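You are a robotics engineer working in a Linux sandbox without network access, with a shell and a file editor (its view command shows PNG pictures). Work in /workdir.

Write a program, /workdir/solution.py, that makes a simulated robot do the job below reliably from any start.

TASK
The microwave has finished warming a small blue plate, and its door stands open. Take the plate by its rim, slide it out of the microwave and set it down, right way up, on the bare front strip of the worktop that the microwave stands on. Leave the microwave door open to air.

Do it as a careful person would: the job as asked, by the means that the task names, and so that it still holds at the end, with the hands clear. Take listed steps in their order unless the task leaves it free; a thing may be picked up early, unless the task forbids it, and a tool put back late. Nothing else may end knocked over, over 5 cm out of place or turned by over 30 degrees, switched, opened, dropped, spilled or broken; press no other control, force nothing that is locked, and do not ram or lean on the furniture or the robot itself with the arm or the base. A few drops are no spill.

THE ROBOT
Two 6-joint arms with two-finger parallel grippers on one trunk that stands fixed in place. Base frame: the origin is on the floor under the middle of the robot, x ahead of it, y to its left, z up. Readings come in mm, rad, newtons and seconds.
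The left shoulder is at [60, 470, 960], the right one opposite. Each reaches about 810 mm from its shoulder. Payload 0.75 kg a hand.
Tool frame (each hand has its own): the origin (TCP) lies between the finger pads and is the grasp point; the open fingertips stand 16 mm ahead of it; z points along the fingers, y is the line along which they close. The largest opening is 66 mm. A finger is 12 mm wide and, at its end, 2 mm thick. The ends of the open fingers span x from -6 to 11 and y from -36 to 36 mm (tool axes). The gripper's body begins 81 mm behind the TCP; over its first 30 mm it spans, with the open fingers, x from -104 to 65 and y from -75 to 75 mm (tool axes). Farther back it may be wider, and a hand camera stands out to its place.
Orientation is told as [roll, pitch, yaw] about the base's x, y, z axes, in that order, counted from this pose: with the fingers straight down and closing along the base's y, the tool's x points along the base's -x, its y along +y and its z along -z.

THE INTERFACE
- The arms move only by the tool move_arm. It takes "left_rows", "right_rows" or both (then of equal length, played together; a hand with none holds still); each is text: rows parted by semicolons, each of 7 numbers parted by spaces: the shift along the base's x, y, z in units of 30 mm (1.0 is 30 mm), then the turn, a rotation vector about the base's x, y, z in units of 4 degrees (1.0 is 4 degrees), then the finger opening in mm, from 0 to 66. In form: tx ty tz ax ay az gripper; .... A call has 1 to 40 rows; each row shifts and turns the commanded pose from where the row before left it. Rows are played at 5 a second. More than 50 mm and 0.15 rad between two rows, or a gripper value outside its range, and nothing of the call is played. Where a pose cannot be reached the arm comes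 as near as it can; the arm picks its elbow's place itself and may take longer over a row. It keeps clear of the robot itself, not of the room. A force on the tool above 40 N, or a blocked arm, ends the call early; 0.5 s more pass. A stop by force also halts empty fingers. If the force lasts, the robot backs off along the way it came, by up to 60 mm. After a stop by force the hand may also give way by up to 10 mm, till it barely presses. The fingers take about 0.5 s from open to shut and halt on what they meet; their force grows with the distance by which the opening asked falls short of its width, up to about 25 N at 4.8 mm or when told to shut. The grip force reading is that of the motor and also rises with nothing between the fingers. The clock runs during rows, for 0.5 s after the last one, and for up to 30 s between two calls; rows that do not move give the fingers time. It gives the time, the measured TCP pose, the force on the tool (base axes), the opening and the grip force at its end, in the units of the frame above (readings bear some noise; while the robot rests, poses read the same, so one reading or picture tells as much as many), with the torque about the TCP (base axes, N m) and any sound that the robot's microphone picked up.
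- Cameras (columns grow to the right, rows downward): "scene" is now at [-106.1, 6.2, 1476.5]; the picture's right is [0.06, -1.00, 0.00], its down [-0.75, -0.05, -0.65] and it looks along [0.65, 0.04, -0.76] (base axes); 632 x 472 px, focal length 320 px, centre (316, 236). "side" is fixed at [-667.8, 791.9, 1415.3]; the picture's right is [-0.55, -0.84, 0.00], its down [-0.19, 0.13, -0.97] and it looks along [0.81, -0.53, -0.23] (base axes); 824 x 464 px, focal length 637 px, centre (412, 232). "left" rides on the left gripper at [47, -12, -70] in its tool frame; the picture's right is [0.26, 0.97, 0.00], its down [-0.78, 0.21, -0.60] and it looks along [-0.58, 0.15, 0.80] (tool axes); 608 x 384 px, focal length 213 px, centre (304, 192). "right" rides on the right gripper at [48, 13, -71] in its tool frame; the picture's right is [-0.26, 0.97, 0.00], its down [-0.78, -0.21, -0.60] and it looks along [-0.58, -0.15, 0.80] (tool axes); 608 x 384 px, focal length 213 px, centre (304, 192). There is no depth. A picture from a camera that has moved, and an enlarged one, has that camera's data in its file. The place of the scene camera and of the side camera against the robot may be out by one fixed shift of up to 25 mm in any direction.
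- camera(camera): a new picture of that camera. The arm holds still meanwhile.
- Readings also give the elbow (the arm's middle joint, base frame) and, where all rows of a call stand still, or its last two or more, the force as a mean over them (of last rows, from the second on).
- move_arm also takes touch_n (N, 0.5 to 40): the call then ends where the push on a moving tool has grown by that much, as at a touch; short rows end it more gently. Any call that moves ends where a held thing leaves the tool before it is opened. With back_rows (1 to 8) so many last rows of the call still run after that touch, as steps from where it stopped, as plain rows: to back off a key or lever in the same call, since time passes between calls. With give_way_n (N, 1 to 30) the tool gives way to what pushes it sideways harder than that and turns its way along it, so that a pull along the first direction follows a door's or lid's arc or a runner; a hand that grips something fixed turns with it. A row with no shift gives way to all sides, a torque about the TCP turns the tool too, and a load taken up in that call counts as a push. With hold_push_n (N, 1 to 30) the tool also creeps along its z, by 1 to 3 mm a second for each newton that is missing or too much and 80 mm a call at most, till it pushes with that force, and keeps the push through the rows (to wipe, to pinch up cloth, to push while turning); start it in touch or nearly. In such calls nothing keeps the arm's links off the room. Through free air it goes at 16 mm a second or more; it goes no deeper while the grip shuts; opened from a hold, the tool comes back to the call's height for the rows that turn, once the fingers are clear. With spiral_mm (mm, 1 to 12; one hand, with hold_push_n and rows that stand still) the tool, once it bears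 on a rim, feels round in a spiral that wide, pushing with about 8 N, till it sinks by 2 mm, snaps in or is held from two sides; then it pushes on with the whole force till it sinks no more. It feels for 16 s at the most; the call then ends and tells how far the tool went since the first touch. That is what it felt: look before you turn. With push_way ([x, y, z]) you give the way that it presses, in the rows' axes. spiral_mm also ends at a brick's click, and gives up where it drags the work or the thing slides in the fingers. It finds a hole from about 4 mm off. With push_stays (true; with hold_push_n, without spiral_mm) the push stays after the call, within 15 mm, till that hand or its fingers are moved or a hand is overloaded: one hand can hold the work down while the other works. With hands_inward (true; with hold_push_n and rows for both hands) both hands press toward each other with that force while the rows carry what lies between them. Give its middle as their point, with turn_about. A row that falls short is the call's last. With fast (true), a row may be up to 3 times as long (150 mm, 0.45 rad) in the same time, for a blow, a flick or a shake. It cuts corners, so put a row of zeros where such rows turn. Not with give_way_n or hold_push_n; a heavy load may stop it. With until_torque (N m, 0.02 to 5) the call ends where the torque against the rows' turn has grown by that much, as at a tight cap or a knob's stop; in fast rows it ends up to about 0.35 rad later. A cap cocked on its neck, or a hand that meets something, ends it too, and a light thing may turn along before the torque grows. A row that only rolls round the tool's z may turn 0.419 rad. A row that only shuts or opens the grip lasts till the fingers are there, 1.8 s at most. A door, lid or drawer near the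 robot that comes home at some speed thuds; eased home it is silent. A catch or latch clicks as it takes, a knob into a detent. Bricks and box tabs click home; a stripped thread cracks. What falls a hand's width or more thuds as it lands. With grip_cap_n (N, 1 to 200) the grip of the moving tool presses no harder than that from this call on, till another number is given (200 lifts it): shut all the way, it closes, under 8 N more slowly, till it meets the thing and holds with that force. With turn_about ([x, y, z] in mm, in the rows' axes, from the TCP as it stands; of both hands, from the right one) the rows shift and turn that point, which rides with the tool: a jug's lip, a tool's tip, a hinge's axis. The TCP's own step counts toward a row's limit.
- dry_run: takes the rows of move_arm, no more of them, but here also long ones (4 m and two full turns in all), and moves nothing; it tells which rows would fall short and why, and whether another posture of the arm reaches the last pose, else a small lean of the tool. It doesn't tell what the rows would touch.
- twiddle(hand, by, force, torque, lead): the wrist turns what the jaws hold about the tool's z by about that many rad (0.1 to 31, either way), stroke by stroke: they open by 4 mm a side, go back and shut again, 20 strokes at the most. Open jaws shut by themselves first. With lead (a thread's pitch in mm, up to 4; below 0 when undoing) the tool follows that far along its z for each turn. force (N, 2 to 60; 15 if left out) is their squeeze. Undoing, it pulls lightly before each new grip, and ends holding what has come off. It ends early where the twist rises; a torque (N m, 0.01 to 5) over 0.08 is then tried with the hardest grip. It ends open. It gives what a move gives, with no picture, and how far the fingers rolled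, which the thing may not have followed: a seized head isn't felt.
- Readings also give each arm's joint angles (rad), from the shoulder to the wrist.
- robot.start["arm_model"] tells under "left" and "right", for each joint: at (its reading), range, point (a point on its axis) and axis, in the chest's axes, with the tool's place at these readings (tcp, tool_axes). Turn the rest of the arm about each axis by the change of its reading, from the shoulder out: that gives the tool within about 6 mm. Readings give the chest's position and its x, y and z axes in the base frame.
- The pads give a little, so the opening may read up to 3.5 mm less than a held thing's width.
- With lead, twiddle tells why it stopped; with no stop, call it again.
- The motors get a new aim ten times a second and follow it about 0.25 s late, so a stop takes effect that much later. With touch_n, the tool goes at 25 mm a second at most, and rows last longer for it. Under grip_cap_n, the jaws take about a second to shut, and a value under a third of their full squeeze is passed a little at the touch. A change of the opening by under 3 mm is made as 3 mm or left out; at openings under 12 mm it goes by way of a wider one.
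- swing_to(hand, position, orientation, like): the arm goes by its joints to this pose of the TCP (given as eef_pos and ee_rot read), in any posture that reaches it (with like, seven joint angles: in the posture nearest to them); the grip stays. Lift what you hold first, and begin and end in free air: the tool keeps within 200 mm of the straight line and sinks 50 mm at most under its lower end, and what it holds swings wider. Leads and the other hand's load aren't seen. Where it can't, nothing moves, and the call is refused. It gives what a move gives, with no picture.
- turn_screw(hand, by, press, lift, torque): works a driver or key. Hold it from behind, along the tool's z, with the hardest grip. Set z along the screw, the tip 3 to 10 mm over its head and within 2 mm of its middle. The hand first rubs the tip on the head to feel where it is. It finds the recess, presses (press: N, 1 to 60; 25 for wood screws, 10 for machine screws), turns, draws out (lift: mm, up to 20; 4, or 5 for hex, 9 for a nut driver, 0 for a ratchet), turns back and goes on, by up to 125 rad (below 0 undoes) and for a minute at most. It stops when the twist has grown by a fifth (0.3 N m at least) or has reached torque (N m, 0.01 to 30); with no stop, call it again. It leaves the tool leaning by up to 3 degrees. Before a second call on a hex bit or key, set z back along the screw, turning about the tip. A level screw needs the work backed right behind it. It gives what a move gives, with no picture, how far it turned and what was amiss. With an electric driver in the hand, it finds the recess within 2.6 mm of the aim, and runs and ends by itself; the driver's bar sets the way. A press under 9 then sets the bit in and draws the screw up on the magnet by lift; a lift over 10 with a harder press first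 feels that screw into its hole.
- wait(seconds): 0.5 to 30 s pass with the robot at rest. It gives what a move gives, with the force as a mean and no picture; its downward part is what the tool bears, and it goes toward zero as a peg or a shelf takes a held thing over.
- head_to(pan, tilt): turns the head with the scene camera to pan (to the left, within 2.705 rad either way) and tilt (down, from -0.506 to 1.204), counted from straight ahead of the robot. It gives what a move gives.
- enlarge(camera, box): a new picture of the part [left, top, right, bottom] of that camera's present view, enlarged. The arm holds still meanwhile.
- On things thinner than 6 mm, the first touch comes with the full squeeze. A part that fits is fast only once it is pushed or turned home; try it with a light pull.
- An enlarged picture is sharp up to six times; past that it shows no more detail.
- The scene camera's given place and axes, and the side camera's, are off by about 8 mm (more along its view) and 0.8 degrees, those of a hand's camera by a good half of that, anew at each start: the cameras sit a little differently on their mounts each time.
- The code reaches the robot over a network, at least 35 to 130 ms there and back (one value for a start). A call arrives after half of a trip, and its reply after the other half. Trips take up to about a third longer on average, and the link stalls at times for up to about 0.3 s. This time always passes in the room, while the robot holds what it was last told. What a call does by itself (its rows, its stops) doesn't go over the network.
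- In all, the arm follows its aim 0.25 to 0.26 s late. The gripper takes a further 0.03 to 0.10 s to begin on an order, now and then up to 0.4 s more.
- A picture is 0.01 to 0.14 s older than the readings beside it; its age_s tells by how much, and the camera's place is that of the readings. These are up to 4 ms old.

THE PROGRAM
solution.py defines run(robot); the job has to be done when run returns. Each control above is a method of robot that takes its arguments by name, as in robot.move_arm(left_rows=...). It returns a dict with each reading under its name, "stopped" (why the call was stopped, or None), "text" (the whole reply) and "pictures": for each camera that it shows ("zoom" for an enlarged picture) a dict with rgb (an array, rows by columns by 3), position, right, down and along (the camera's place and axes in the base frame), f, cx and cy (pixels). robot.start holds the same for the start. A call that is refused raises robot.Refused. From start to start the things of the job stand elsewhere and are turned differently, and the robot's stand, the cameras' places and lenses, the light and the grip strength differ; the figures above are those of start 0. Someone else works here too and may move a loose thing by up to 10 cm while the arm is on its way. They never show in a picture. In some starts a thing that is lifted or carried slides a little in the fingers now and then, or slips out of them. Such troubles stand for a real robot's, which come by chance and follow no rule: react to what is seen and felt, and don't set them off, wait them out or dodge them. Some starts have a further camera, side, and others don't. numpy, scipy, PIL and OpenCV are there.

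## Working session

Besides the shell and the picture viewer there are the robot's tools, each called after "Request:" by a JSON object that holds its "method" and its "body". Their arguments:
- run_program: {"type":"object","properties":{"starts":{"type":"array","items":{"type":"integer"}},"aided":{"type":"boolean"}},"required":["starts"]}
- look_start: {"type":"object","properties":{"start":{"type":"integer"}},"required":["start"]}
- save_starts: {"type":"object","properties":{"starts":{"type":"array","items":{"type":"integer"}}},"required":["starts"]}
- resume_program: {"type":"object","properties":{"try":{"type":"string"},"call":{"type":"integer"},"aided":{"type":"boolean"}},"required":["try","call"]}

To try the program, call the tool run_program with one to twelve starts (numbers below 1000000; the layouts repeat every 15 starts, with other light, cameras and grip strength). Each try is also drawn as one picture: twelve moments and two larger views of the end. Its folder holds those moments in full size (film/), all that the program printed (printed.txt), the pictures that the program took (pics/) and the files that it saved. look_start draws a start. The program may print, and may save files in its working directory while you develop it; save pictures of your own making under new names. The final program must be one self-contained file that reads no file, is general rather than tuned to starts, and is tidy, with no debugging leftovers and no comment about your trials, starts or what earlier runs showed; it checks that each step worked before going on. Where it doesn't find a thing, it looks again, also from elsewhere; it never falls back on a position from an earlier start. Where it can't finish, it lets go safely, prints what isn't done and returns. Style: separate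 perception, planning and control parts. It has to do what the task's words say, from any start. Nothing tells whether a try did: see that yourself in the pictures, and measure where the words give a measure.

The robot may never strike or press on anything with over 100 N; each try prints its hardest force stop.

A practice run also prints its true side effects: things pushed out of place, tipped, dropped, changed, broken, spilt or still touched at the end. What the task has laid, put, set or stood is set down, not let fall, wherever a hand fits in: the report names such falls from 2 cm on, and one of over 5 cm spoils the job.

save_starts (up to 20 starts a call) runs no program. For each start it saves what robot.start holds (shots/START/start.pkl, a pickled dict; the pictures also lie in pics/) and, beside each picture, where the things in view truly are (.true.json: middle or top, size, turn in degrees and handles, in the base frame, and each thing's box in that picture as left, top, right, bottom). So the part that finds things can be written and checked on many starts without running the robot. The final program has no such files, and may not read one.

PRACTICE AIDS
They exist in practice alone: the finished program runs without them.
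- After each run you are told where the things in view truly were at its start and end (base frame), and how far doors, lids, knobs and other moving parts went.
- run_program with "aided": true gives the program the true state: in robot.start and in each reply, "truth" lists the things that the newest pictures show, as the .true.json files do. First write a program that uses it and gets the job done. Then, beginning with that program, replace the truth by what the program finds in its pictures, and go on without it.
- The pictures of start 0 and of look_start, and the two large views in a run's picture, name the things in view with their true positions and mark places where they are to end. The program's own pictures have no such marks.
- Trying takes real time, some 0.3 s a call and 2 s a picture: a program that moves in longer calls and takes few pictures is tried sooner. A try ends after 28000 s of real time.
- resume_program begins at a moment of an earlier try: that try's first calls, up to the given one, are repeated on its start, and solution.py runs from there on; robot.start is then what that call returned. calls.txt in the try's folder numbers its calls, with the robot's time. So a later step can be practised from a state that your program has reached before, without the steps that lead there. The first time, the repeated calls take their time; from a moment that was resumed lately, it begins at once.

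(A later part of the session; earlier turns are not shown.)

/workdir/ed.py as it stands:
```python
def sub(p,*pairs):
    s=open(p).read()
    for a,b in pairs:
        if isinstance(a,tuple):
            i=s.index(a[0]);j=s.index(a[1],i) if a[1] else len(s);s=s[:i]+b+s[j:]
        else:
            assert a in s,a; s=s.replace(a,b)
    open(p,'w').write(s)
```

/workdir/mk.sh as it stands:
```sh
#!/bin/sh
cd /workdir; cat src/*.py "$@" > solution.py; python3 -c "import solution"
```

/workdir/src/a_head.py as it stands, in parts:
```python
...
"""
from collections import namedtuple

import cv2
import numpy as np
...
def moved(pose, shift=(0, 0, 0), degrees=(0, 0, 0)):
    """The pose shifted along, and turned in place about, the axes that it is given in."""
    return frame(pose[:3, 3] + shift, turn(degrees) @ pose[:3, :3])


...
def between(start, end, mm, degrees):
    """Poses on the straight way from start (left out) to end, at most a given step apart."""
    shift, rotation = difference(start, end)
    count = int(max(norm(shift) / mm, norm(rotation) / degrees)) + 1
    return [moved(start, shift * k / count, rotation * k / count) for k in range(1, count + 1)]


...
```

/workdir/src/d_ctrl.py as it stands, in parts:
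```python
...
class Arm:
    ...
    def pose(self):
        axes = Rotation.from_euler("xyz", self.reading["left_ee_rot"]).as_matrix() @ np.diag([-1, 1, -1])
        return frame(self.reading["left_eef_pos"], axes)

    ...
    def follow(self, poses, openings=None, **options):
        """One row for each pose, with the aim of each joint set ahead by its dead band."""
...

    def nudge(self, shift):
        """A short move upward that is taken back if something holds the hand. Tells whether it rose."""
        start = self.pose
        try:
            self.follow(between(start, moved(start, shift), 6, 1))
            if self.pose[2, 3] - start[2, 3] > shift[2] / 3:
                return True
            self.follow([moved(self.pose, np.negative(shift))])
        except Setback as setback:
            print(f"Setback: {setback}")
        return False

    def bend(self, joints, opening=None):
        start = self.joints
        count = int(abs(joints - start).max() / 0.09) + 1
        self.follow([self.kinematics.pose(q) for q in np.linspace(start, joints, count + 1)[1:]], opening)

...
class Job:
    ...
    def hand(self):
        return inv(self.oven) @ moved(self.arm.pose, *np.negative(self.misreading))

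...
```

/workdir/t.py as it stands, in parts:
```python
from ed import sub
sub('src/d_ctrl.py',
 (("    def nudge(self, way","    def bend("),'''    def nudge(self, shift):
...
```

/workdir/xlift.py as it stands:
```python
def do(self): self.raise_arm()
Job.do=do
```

```bash
cd /workdir && cat src/c_plan.py; ls runs | tail -20; cat runs/041_start311/trace.txt 2>/dev/null | cut -c1-170 | head -70
```

```text
# ------------------------------------------------------------------------------------- planning

RIM_SLOPE, EDGE_SLOPE = 19.0, 16.0
SILL = 42.0
STRIP_X = -PLATE_RADIUS - 22
WRIST_UP = np.array([0.0, 0.0, 0.0, 2.2, 1.0, -0.5, 0.6])
Grasp = namedtuple("Grasp", "yaw pitch opening")

PLATE_PROFILE = (FOOT_RADIUS, 56, 65, 78, PLATE_RADIUS), (-PLATE_HEIGHT, -19, -11, -7, -PLATE_EDGE)
PLATE_UNDERSIDE = np.concatenate([ring(radius, np.interp(radius, *PLATE_PROFILE))
                                  for radius in np.linspace(FOOT_RADIUS, PLATE_RADIUS, 16)])

# Solids of the microwave as two corners each. The upright ones are padded.
OVEN_BOXES = np.array([[(0, -295, 0), (350, 200, SILL)],        # floor
                       [(0, -295, 268), (350, 200, 300)],       # roof
                       [(335, -295, 0), (350, 200, 300)],       # back wall
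                       [(0, -295, 0), (350, -165, 300)],        # right wall
                       [(-50, -295, 0), (0, -176, 300)],        # control panel
                       [(-410, 162, 0), (350, 300, 300)]])      # left wall and open door


class Kinematics:
    """The left arm's model. Joint 2 of its seven is a dummy."""

    def __init__(self, start):
        model, chest = start["arm_model"]["left"], np.array(start["chest position"])
        self.at, self.limits = np.array(model["at"]), np.array(model["range"]).T
        self.points, self.axes = chest + model["point"], np.array(model["axis"])
        tool_axes = Rotation.from_matrix(np.array(model["tool_axes"]).T).as_matrix()
        self.tool = frame(chest + model["tcp"], tool_axes)
        self.shoulder = self.points[0]

    def chain(self, joints):
        links = [np.eye(4)]
        for point, axes in zip(self.points, turn(self.axes * np.degrees(joints - self.at)[:, None])):
            links.append(links[-1] @ frame(point - axes @ point, axes))
        return np.array(links[1:])

    def pose(self, joints):
        return self.chain(joints)[-1] @ self.tool

    def solve(self, target, joints):
        """The joints that come nearest to the target, starting from the given ones."""
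        for _ in range(60):
            links = self.chain(joints)
            tool = links[-1] @ self.tool
            shift, rotation = difference(tool, target)
            error = np.r_[shift / 200, np.radians(rotation)]
            if norm(error) < 2e-4:
                break
            axes = (links[:, :3, :3] @ self.axes[..., None])[..., 0]
            levers = tool[:3, 3] - apply(links, self.points[:, None])[:, 0]
            slope = np.c_[np.cross(axes, levers) / 200, axes].T
            step = slope.T @ np.linalg.solve(slope @ slope.T + 1e-3 * np.eye(6), error)
            joints = np.clip(joints + step * min(1, 0.3 / abs(step).max()), *self.limits)
        return joints

    def at_ease(self, target):
        """Whether the target is reached off the limits, wrist bent up and clear of the shoulder."""
        joints = self.solve(target, WRIST_UP)
        room = np.minimum(joints - self.limits[0], self.limits[1] - joints)
        wrist = apply(self.chain(joints)[5], self.points[5:6])[0]
        return (near(self.pose(joints), target, 1, 0.5) and np.delete(room, 2).min() > 0.08
                and joints[5] < -0.17 and joints[4] > -0.5 and norm((wrist - self.shoulder)[:2]) > 135)


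def hand_pose(position, yaw, pitch):
    """The fingers point along yaw, dip by pitch (degrees) and close in an upright plane."""
    ahead = np.array([[0, 0, 1], [-1, 0, 0], [0, -1, 0]])
    return frame(position, turn((0, 0, yaw)) @ turn((0, pitch, 0)) @ ahead)


HOLD = hand_pose((-80, 0, -6), 0, RIM_SLOPE)    # the shut hand in the plate frame


def grasp_pose(plate, grasp, back=0.0, up=0.0):
    """The open hand with its lower fingertip in the gap under the rim, or so far short of that."""
    tip = level(plate[:3, 3], grasp.yaw) @ hand_pose((-65 - back, 0, up - 16.5), 0, grasp.pitch)
    lean = frame(plate[:3, 3], plate[:3, :3]) @ frame(-plate[:3, 3])
    return lean @ tip @ frame((0, -grasp.opening / 2, -16))


def hand_hull(opening):
    """Points on the gripper behind its fingers: rail, knuckles, cameras and wrist."""
    knuckle = opening / 2 + 32
    parts = [((-22, -75, -111), (22, 75, -81)), ((-35, -knuckle, -81), (20, knuckle, -62)),
             ((-104, -30, -130), (65, 20, -60)), ((-45, -45, -240), (45, 45, -111))]
    steps = np.mgrid[0:1:2j, 0:1:13j, 0:1:4j].reshape(3, -1).T
    return np.concatenate([low + steps * np.subtract(high, low) for low, high in parts])


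class Planner:
    """Chooses poses in the oven frame. in_reach tells whether the arm gets through given hand poses."""

    def __init__(self, in_reach, shoulder, worktop_edge, clutter):
        self.in_reach, self.shoulder, self.edge, self.clutter = in_reach, shoulder, worktop_edge, clutter
        self.boxes = np.r_[OVEN_BOXES, [[(worktop_edge, -1500, -900), (400, 1500, 0)]]]

    def clearance(self, points):
        """The least distance of the points from the microwave, its turntable and the worktop."""
        gaps = np.maximum(self.boxes[:, None, 0] - points, points - self.boxes[:, None, 1])
        x, y, z = (points - TURNTABLE_MIDDLE).T
        disc = np.c_[np.hypot(x, y) - TURNTABLE_RADIUS, z - TURNTABLE_LIP, -points[:, 2]]
        gaps = np.r_[gaps.reshape(-1, 3), disc]
        return (norm(np.maximum(gaps, 0), axis=1) + np.minimum(gaps.max(1), 0)).min()

    def easy_yaw(self, point):
        """A hand turned a little out of the arm's plane keeps the wrist from straightening."""
        return heading(point - self.shoulder) + 13

    def way_down(self, plate):
        """Two poses in free air before the opening; from the lower the hand camera sees the plate."""
        x = max(min(plate[0, 3] - 150, -110), self.shoulder[0] + 330)
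        yaw = heading((x, -30) - self.shoulder[:2])
        return hand_pose((x - 20, -30, 260), yaw, 30), hand_pose((x, -30, 150), yaw + 6, 15)

    def lookouts(self, plate):
        """Other places before the opening for the hand and its camera."""
        _, low = self.way_down(plate)
        places = low[:3, 3] + [(0, -70, 20), (0, 40, 20), (0, 0, 60)]
        hands = [hand_pose(place, self.easy_yaw(place), 20) for place in places]
        return [hand for hand in hands
                if self.clearance(apply(hand, hand_hull(66))) > 20 and self.in_reach(hand)]

    def grasp(self, plate):
        """The flattest grasp with room for the gripper. A steeper one opens wider, so that the
        lower finger tips the plate to the same slope as it shuts."""
        easy, choices = self.easy_yaw(plate[:3, 3]), []
        for pitch, opening in ((26, 40), (28, 50), (30, 60), (33, 64)):
            for yaw in easy + np.arange(-21, 34, 3):
                grasp = Grasp(yaw, pitch, opening)
                room = self.clearance(apply(grasp_pose(plate, grasp), hand_hull(opening)))
                if room > 5:
                    choices.append((pitch + 0.5 * abs(yaw - easy) - 2 * min(room, 10), grasp))
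        for _, grasp in sorted(choices):
            if self.in_reach(grasp_pose(plate, grasp, 55, 25), grasp_pose(plate, grasp)):
                return grasp
        raise Setback("the rim of the plate is out of reach")

    def held(self, plate, hold):
        """The lowest pose over this level one with plate and gripper clear. Across the turntable's
        lip the far side is raised, so that a plate that sags in the fingers does not catch there."""
        sag = np.clip(tilt(hold) - 90 - EDGE_SLOPE, 0, 7)
        lean = np.interp(plate[0, 3], (STRIP_X, -60, 0, 45, 100, 160), (0, sag, sag, 7, 7, 0))
        least = np.interp(plate[0, 3], (0, 45), (3, 10))
        tipping = frame(hold[:3, 3], turn((0, -lean, 0))) @ frame(-hold[:3, 3])
        for gap in np.arange(least, 90, 2):
            raised = moved(plate, (0, 0, gap - gap_under(plate, reach=least))) @ tipping
            if self.clearance(apply(raised @ hold, hand_hull(5))) > 10:
                return raised
        raise Setback("there is no room to carry the plate")

    def on_strip(self, plate, margin=0.0):
        x, y = plate[:2, 3]
        return (self.edge + PLATE_RADIUS + margin < x < 3 - PLATE_RADIUS - margin
                and not (norm(self.clutter - (x, y), axis=1) < PLATE_RADIUS + margin).any())

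    def place(self, plate, hold):
        """Where the held plate is to stand: on the bare strip, near, with little turning, and with
        room for the hand to back off."""
        y_now, yaw_now = np.clip(plate[1, 3], -45, 25), heading(plate[:3, 0])
        choices = sorted((abs(y - y_now) + 3 * abs(yaw - yaw_now), y, yaw)
                         for y in range(-85, 51, 15) for yaw in range(-20, 41, 4))
        for _, y, yaw in choices:
            spot = level((STRIP_X, y, PLATE_HEIGHT), yaw)
            hand = moved(spot @ hold, (-8, 0, -5))
            if (self.on_strip(spot, 12) and self.clearance(apply(spot @ HOLD, hand_hull(5))) > 9
                    and self.in_reach(moved(hand, (0, 0, 80)), hand, *backing_off(hand))):
                return spot
        raise Setback("no bare spot of the worktop is in reach")

    def retreat(self, hand):
        """Straight back off the rim or, where the robot's own body is in the way, round the plate."""
        for degrees in (0, 10, 20, 30):
            off, up = backing_off(hand, degrees)
            if (degrees == 0 or self.clearance(apply(off, hand_hull(15))) > 9) and self.in_reach(off, up):
                return off, up
        return backing_off(hand)

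    def way_out(self, plate, spot, hold):
        """Poses of the plate, low over the sill, from over where it is to just over the spot."""
        start, end = level(plate[:3, 3], heading(plate[:3, 0])), moved(spot, (0, 0, 12))
        way = [self.held(pose, hold) for pose in [start] + between(start, spot, 15, 3)]
        for before, pose in zip(way, way[1:]):
            pose[2, 3] = max(pose[2, 3], before[2, 3] - 12, end[2, 3])
        return way + [end]

    def drag(self, plate):
        """The shut hand with its tips in the well of a plate that leans on the sill, and the shift
        that draws the plate off it."""
        well = apply(plate, np.array([[-40, 0, 4 - PLATE_HEIGHT]]))[0]
        shift = np.array([STRIP_X - FOOT_RADIUS - well[0], 0, 0])
        for yaw in self.easy_yaw(well) + np.arange(0, 41, 4):
            hand = hand_pose(well, yaw, 52) @ frame((0, 0, -16))
            poses = [moved(hand, shift * k + (0, 0, up)) for k, up in ((0, 70), (0, 0), (1, 0), (1, 70))]
            if self.clearance(apply(hand, hand_hull(0))) > 10 and self.in_reach(*poses):
                return hand, shift
        raise Setback("the leaning plate is out of reach")


def gap_under(plate, reach=0.0):
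    """How far the plate is above turntable, sill or worktop, these taken wider by reach."""
    underside = apply(plate, PLATE_UNDERSIDE)
    over_turntable = norm((underside - TURNTABLE_MIDDLE)[:, :2], axis=1) < TURNTABLE_RADIUS + reach
    over_sill = underside[:, 0] > -reach
    ground = np.select([over_turntable, over_sill], [TURNTABLE_MIDDLE[2] + TURNTABLE_LIP, SILL])
    return (underside[:, 2] - ground).min()


def resting_places(x, y):
    """Where a plate last known at x, y may lie: on the turntable, across the sill, on the worktop.
    Each is a pose with its spread, the nearest first."""
    places = [(frame((np.clip(x, 45, 220), y, TURNTABLE_MIDDLE[2] + PLATE_HEIGHT)), (40, 40, 1.5, 0.5, 0.5)),
              (frame((np.clip(x, -60, 10), y, 55), turn((0, -12, 0))), (45, 30, 15, 5, 12)),
              (frame((STRIP_X, y, PLATE_HEIGHT)), (35, 50, 2, 0.7, 0.7))]
    return sorted(places, key=lambda place: abs(place[0][0, 3] - x))


def on_turntable(plate):
    return norm(plate[:2, 3] - TURNTABLE_MIDDLE[:2]) < TURNTABLE_RADIUS - FOOT_RADIUS - 15


def in_cavity(plate):
    return plate[0, 3] > 20


def leans_on_sill(plate):
    return not in_cavity(plate) and plate[0, 2] < -0.07


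def backing_off(hand, degrees=0):
    """Off the rim along the fingers, while going so far round the plate's middle, then up."""
    middle = (hand @ inv(HOLD))[:3, 3]
    off = level(middle, degrees) @ frame(-middle) @ hand @ frame((0, 0, -45))
    return off, moved(off, (0, 0, 25))


033_start308
033_start309
033_start310
033_start311
035_start310
035_start311
036_start310
036_start311
037_start311
040_start0
040_start13
040_start1524
040_start1555
040_start1573
040_start1586
040_start310
040_start311
041_start0
041_start13
041_start311
   0 __init__ None
1 move 2 [ 435.8  525.3 1197.3    7.9   61.8  -20.8] F [-22  -5 -31] g 63.8 0 q [0.0, 1.44]   TRUE [165.   6.  76.] 0
2 move 1 [ 432.8  526.5 1195.9    9.1   61.2  -19.9] F [14  2 12] g 65.5 0 q [-0.01, 1.43]   TRUE [165.   6.  76.] 0
3 move 2 [ 434.6  527.  1196.8    6.7   61.6  -20.7] F [-22  -9 -23] g 63.4 0 q [0.02, 1.44]   TRUE [165.   6.  76.] 0
4 move 1 [ 433.6  525.7 1196.     8.9   61.1  -20.1] F [12  2 12] g 65.5 0 q [-0.0, 1.43]   TRUE [165.   6.  76.] 0
5 move 2 [ 433.   525.7 1196.4    8.3   61.   -20.2] F [12  0 -9] g 65.8 0 q [0.0, 1.43]   TRUE [165.   6.  76.] 0
6 move 1 [ 433.5  525.7 1195.6    8.7   61.   -20. ] F [-4 -2  7] g 65.3 0 q [-0.0, 1.42]   TRUE [165.   6.  76.] 0
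7 move 2 [ 437.6  523.5 1197.6    6.8   62.   -21.4] F [ 4 -2  9] g 64.3 0 q [0.01, 1.45] stopped in row 2 (left hand): the force on the tool passed its limit at 40 N (th
8 move 2 [ 439.7  521.2 1198.     7.7   62.3  -21.5] F [-22   2 -26] g 64.8 0 q [0.0, 1.46]  stops so far: 1, the hardest at 40 N TRUE [165.   6.  76.] 0
9 move 1 [ 436.8  523.1 1197.1    7.7   61.8  -20.9] F [12 -1 14] g 65.5 0 q [0.0, 1.45]  stops so far: 1, the hardest at 40 N TRUE [165.   6.  76.] 0
10 move 2 [ 439.8  522.  1198.5    5.7   62.9  -21.7] F [ 5 -2 10] g 64.6 0 q [0.02, 1.48] stopped in row 2 (left hand): the force on the tool passed its limit at 40 N (t
11 move 2 [ 440.7  522.4 1199.5    4.1   63.3  -22. ] F [-24 -10 -26] g 63.4 0 q [0.04, 1.49]  stops so far: 2, the hardest at 40 N TRUE [165.   6.  76.] 0
12 move 1 [ 440.3  524.5 1200.3    6.7   62.5  -21.6] F [15  5 15] g 66.0 1 q [0.02, 1.48]  stops so far: 2, the hardest at 40 N TRUE [165.   6.  76.] 0
13 move 2 [ 435.1  523.  1206.7    6.1   61.9  -22.3] F [13  1  9] g 65.8 0 q [0.02, 1.48]  stops so far: 2, the hardest at 40 N TRUE [165.   6.  76.] 0
14 move 2 [ 433.7  522.8 1211.3    6.1   62.6  -21.8] F [-12  -4 -15] g 65.8 0 q [0.02, 1.52]  stops so far: 2, the hardest at 40 N TRUE [165.   6.  76.] 0
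15 move 2 [ 435.8  523.4 1219.8    5.9   62.7  -21.7] F [-13  -4 -15] g 65.8 0 q [0.02, 1.55]  stops so far: 2, the hardest at 40 N TRUE [165.   6.  76.] 0
16 move 6 [ 432.   524.1 1257.8    7.    46.7  -33. ] F [12  3 13] g 65.8 0 q [0.02, 1.3]  stops so far: 2, the hardest at 40 N TRUE [165.   6.  76.] 0
17 move 7 [ 245.9  498.5 1300.3    8.7   60.4  -22.6] F [ 2  3 -9] g 65.8 0 q [0.0, 1.92]  stops so far: 2, the hardest at 40 N TRUE [165.   6.  76.] 0
18 move 26 [ 246.4  497.4 1291.2    8.7   62.2   -0.3] F [ 5  2 15] g 39.6 0 q [-0.0, 1.92]  stops so far: 2, the hardest at 40 N TRUE [165.   6.  76.] 0
cpu 0.1
```

```bash
cd /workdir && cp -r src src_bak41 && python3 - <<'E'
from ed import sub
sub('src/d_ctrl.py',(('    def nudge(self, shift):','    def bend('),'''    def nudge(self, shift):
        """A short move upward that is taken back if something holds the hand. Tells whether it rose."""
        start = self.pose
        try:
            self.follow(between(start, moved(start, shift), 6, 1))
            if self.pose[2, 3] - start[2, 3] > shift[2] / 3:
                return True
            back = moved(self.pose, np.negative(shift))
        except Setback:
            back = start
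        with suppress(Setback):
            self.follow([back])
        return False

'''))
sub('src/a_head.py',('from collections import namedtuple\n','from collections import namedtuple\nfrom contextlib import suppress\n'))
E
./mk.sh xlift.py wrap.py
```

```text
(no output)
```

Request:
{"method": "run_program", "body": {"starts": [311,13], "aided": true}}

```text
start 311: the program ran to its end; ended at 25 s after 20 calls; force stops 1, the hardest at 40 N; side effects: none; picture: runs/042_start311/film.png
truly, at the start (base frame, mm): side plate middle [675.0, 394.0, 964.0], turned -27.0 degrees; left worktop top [430.0, -600.0, 900.0], turned -90.0 degrees; soda maker head middle [399.0, -314.0, 1221.0], slid to 0.6 (shut 0.0, open 78.0); soda bottle middle [390.0, -314.0, 1010.0], turned -90.0 degrees; microwave door middle [298.0, 601.0, 1051.0], turned to 99.9 degrees (shut 0.0, open 100.0); soda maker middle [440.0, -314.0, 1085.0], turned -90.0 degrees; slice of bread middle [409.0, -109.0, 921.0]; bread board middle [410.0, -109.0, 907.0], turned -90.0 degrees; soda maker gas button middle [502.0, -314.0, 1273.0], slid to -0.0 (shut 0.0, open 3.0); sponge middle [400.0, 700.0, 916.0]; milk jug middle [420.0, -470.0, 950.0], turned -90.0 degrees; toaster browning dial middle [572.0, -144.0, 938.0], turned to 100.0 degrees (shut 0.0, open 250.0); toaster cancel button middle [575.0, -84.0, 938.0], slid to -0.0 (shut 0.0, open 2.0); microwave turntable middle [678.0, 388.0, 948.0], turned to -0.0 degrees (shut 0.0, open 90.0); microwave time dial middle [473.0, 152.0, 1057.0], turned to 0.0 degrees (shut 0.0, open 330.0); toaster lever middle [681.0, -114.0, 1026.0], slid to -0.0 (shut 0.0, open 76.0)
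truly, at the end (base frame, mm): side plate middle [675.0, 394.0, 964.0], turned -27.0 degrees; left worktop top [430.0, -600.0, 900.0], turned -90.0 degrees; soda maker head middle [399.0, -314.0, 1221.0], slid to 0.6 (shut 0.0, open 78.0); soda bottle middle [390.0, -314.0, 1010.0], turned -90.0 degrees; soda maker middle [440.0, -314.0, 1085.0], turned -90.0 degrees; microwave door middle [297.0, 595.0, 1051.0], turned to 97.9 degrees (shut 0.0, open 100.0); slice of bread middle [409.0, -109.0, 921.0]; bread board middle [410.0, -109.0, 907.0], turned -90.0 degrees; soda maker gas button middle [502.0, -314.0, 1273.0], slid to -0.0 (shut 0.0, open 3.0); milk jug middle [420.0, -470.0, 950.0], turned -90.0 degrees; toaster browning dial middle [572.0, -144.0, 938.0], turned to 100.0 degrees (shut 0.0, open 250.0); toaster cancel button middle [575.0, -84.0, 938.0], slid to -0.0 (shut 0.0, open 2.0); microwave time dial middle [473.0, 152.0, 1057.0], turned to 0.0 degrees (shut 0.0, open 330.0); toaster lever middle [681.0, -114.0, 1026.0], slid to -0.0 (shut 0.0, open 76.0); microwave start button middle [482.0, 130.0, 949.0], slid to -0.0 (shut 0.0, open 2.0)
truly, parts that move: soda maker head slides from 0 (shut) to 78 (open) mm: 0.6 at the start, 0.6 to 0.6 on the way, 0.6 at the end; microwave door turns from 0 (shut) to 100 (open) degrees: 99.9 at the start, 94.8 to 99.9 on the way, 97.9 at the end; soda maker gas button slides from 0 (shut) to 3 (open) mm: -0 at the start, -0 to -0 on the way, -0 at the end; toaster browning dial turns from 0 (shut) to 250 (open) degrees: 100 at the start, 100 to 100 on the way, 100 at the end; toaster cancel button slides from 0 (shut) to 2 (open) mm: -0 at the start, -0 to -0 on the way, -0 at the end; microwave turntable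 turns from 0 (shut) to 90 (open) degrees: -0 at the start, -0 to -0 on the way, -0 at the end; microwave time dial turns from 0 (shut) to 330 (open) degrees: 0 at the start, 0 to 0 on the way, 0 at the end; toaster lever slides from 0 (shut) to 76 (open) mm: -0 at the start, -0 to -0 on the way, -0 at the end
Done: setting the plate on the worktop.
Done: taking the hand clear.

start 13: the program ran to its end; ended at 16 s after 8 calls; force stops 1, the hardest at 40 N; side effects: none; picture: runs/042_start13/film.png
truly, at the start (base frame, mm): side plate middle [729.0, 416.0, 964.0], turned -175.0 degrees; left worktop top [480.0, -600.0, 900.0], turned -90.0 degrees; microwave door middle [347.0, 601.0, 1051.0], turned to 99.7 degrees (shut 0.0, open 100.0); soda maker head middle [449.0, -280.0, 1221.0], slid to 0.5 (shut 0.0, open 78.0); soda bottle middle [440.0, -280.0, 1010.0], turned -90.0 degrees; soda maker middle [490.0, -280.0, 1085.0], turned -90.0 degrees; slice of bread middle [459.0, -75.0, 921.0]; bread board middle [460.0, -75.0, 907.0], turned -90.0 degrees; soda maker gas button middle [552.0, -280.0, 1273.0], slid to -0.0 (shut 0.0, open 3.0); sponge middle [450.0, 700.0, 916.0]; milk jug middle [470.0, -470.0, 950.0], turned -90.0 degrees; toaster browning dial middle [622.0, -110.0, 938.0], turned to 100.0 degrees (shut 0.0, open 250.0); toaster cancel button middle [625.0, -50.0, 938.0], slid to -0.0 (shut 0.0, open 2.0); microwave time dial middle [523.0, 152.0, 1057.0], turned to 0.0 degrees (shut 0.0, open 330.0); microwave start button middle [532.0, 130.0, 949.0], slid to -0.0 (shut 0.0, open 2.0)
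truly, at the end (base frame, mm): side plate middle [729.0, 416.0, 964.0], turned -175.0 degrees; left worktop top [480.0, -600.0, 900.0], turned -90.0 degrees; soda maker head middle [449.0, -280.0, 1221.0], slid to 0.5 (shut 0.0, open 78.0); soda bottle middle [440.0, -280.0, 1010.0], turned -90.0 degrees; soda maker middle [490.0, -280.0, 1085.0], turned -90.0 degrees; microwave door middle [348.0, 602.0, 1051.0], turned to 100.0 degrees (shut 0.0, open 100.0); slice of bread middle [459.0, -75.0, 921.0]; bread board middle [460.0, -75.0, 907.0], turned -90.0 degrees; soda maker gas button middle [552.0, -280.0, 1273.0], slid to -0.0 (shut 0.0, open 3.0); milk jug middle [470.0, -470.0, 950.0], turned -90.0 degrees; toaster browning dial middle [622.0, -110.0, 938.0], turned to 100.0 degrees (shut 0.0, open 250.0); toaster cancel button middle [625.0, -50.0, 938.0], slid to -0.0 (shut 0.0, open 2.0); microwave time dial middle [523.0, 152.0, 1057.0], turned to 0.0 degrees (shut 0.0, open 330.0); microwave start button middle [532.0, 130.0, 949.0], slid to -0.0 (shut 0.0, open 2.0)
truly, parts that move: microwave door turns from 0 (shut) to 100 (open) degrees: 99.7 at the start, 98.2 to 100 on the way, 100 at the end; soda maker head slides from 0 (shut) to 78 (open) mm: 0.5 at the start, 0.5 to 0.5 on the way, 0.5 at the end; soda maker gas button slides from 0 (shut) to 3 (open) mm: -0 at the start, -0 to -0 on the way, -0 at the end; toaster browning dial turns from 0 (shut) to 250 (open) degrees: 100 at the start, 100 to 100 on the way, 100 at the end; toaster cancel button slides from 0 (shut) to 2 (open) mm: -0 at the start, -0 to -0 on the way, -0 at the end; microwave time dial turns from 0 (shut) to 330 (open) degrees: 0 at the start, 0 to 0 on the way, 0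 at the end; microwave start button slides from 0 (shut) to 2 (open) mm: -0 at the start, -0 to -0 on the way, -0 at the end
Done: setting the plate on the worktop.
Done: taking the hand clear.
```

```bash
cd /workdir && ./mk.sh && awk 'length>110' solution.py | wc -l && grep -n -i -E "truth|pickle|open\(|start [0-9]|trial|debug" solution.py; python3 -m pyflakes solution.py 2>&1 | head; md5sum solution.py; tail -12 solution.py; cp -r src src_bak43
```

```text
0
python3.13: No module named pyflakes
eb33a13aaa104feef52ed5c8dad73a6a  solution.py
            self.draw_off()
            self.lift_hand(CLEAR_HEIGHT)


def run(robot):
    job = Job(robot)
    for step, aim in ((job.do, "setting the plate on the worktop"), (job.leave, "taking the hand clear")):
        try:
            step()
            print(f"Done: {aim}.")
        except (Setback, robot.Refused) as reason:
            print(f"NOT done: {aim} ({reason}).")
```

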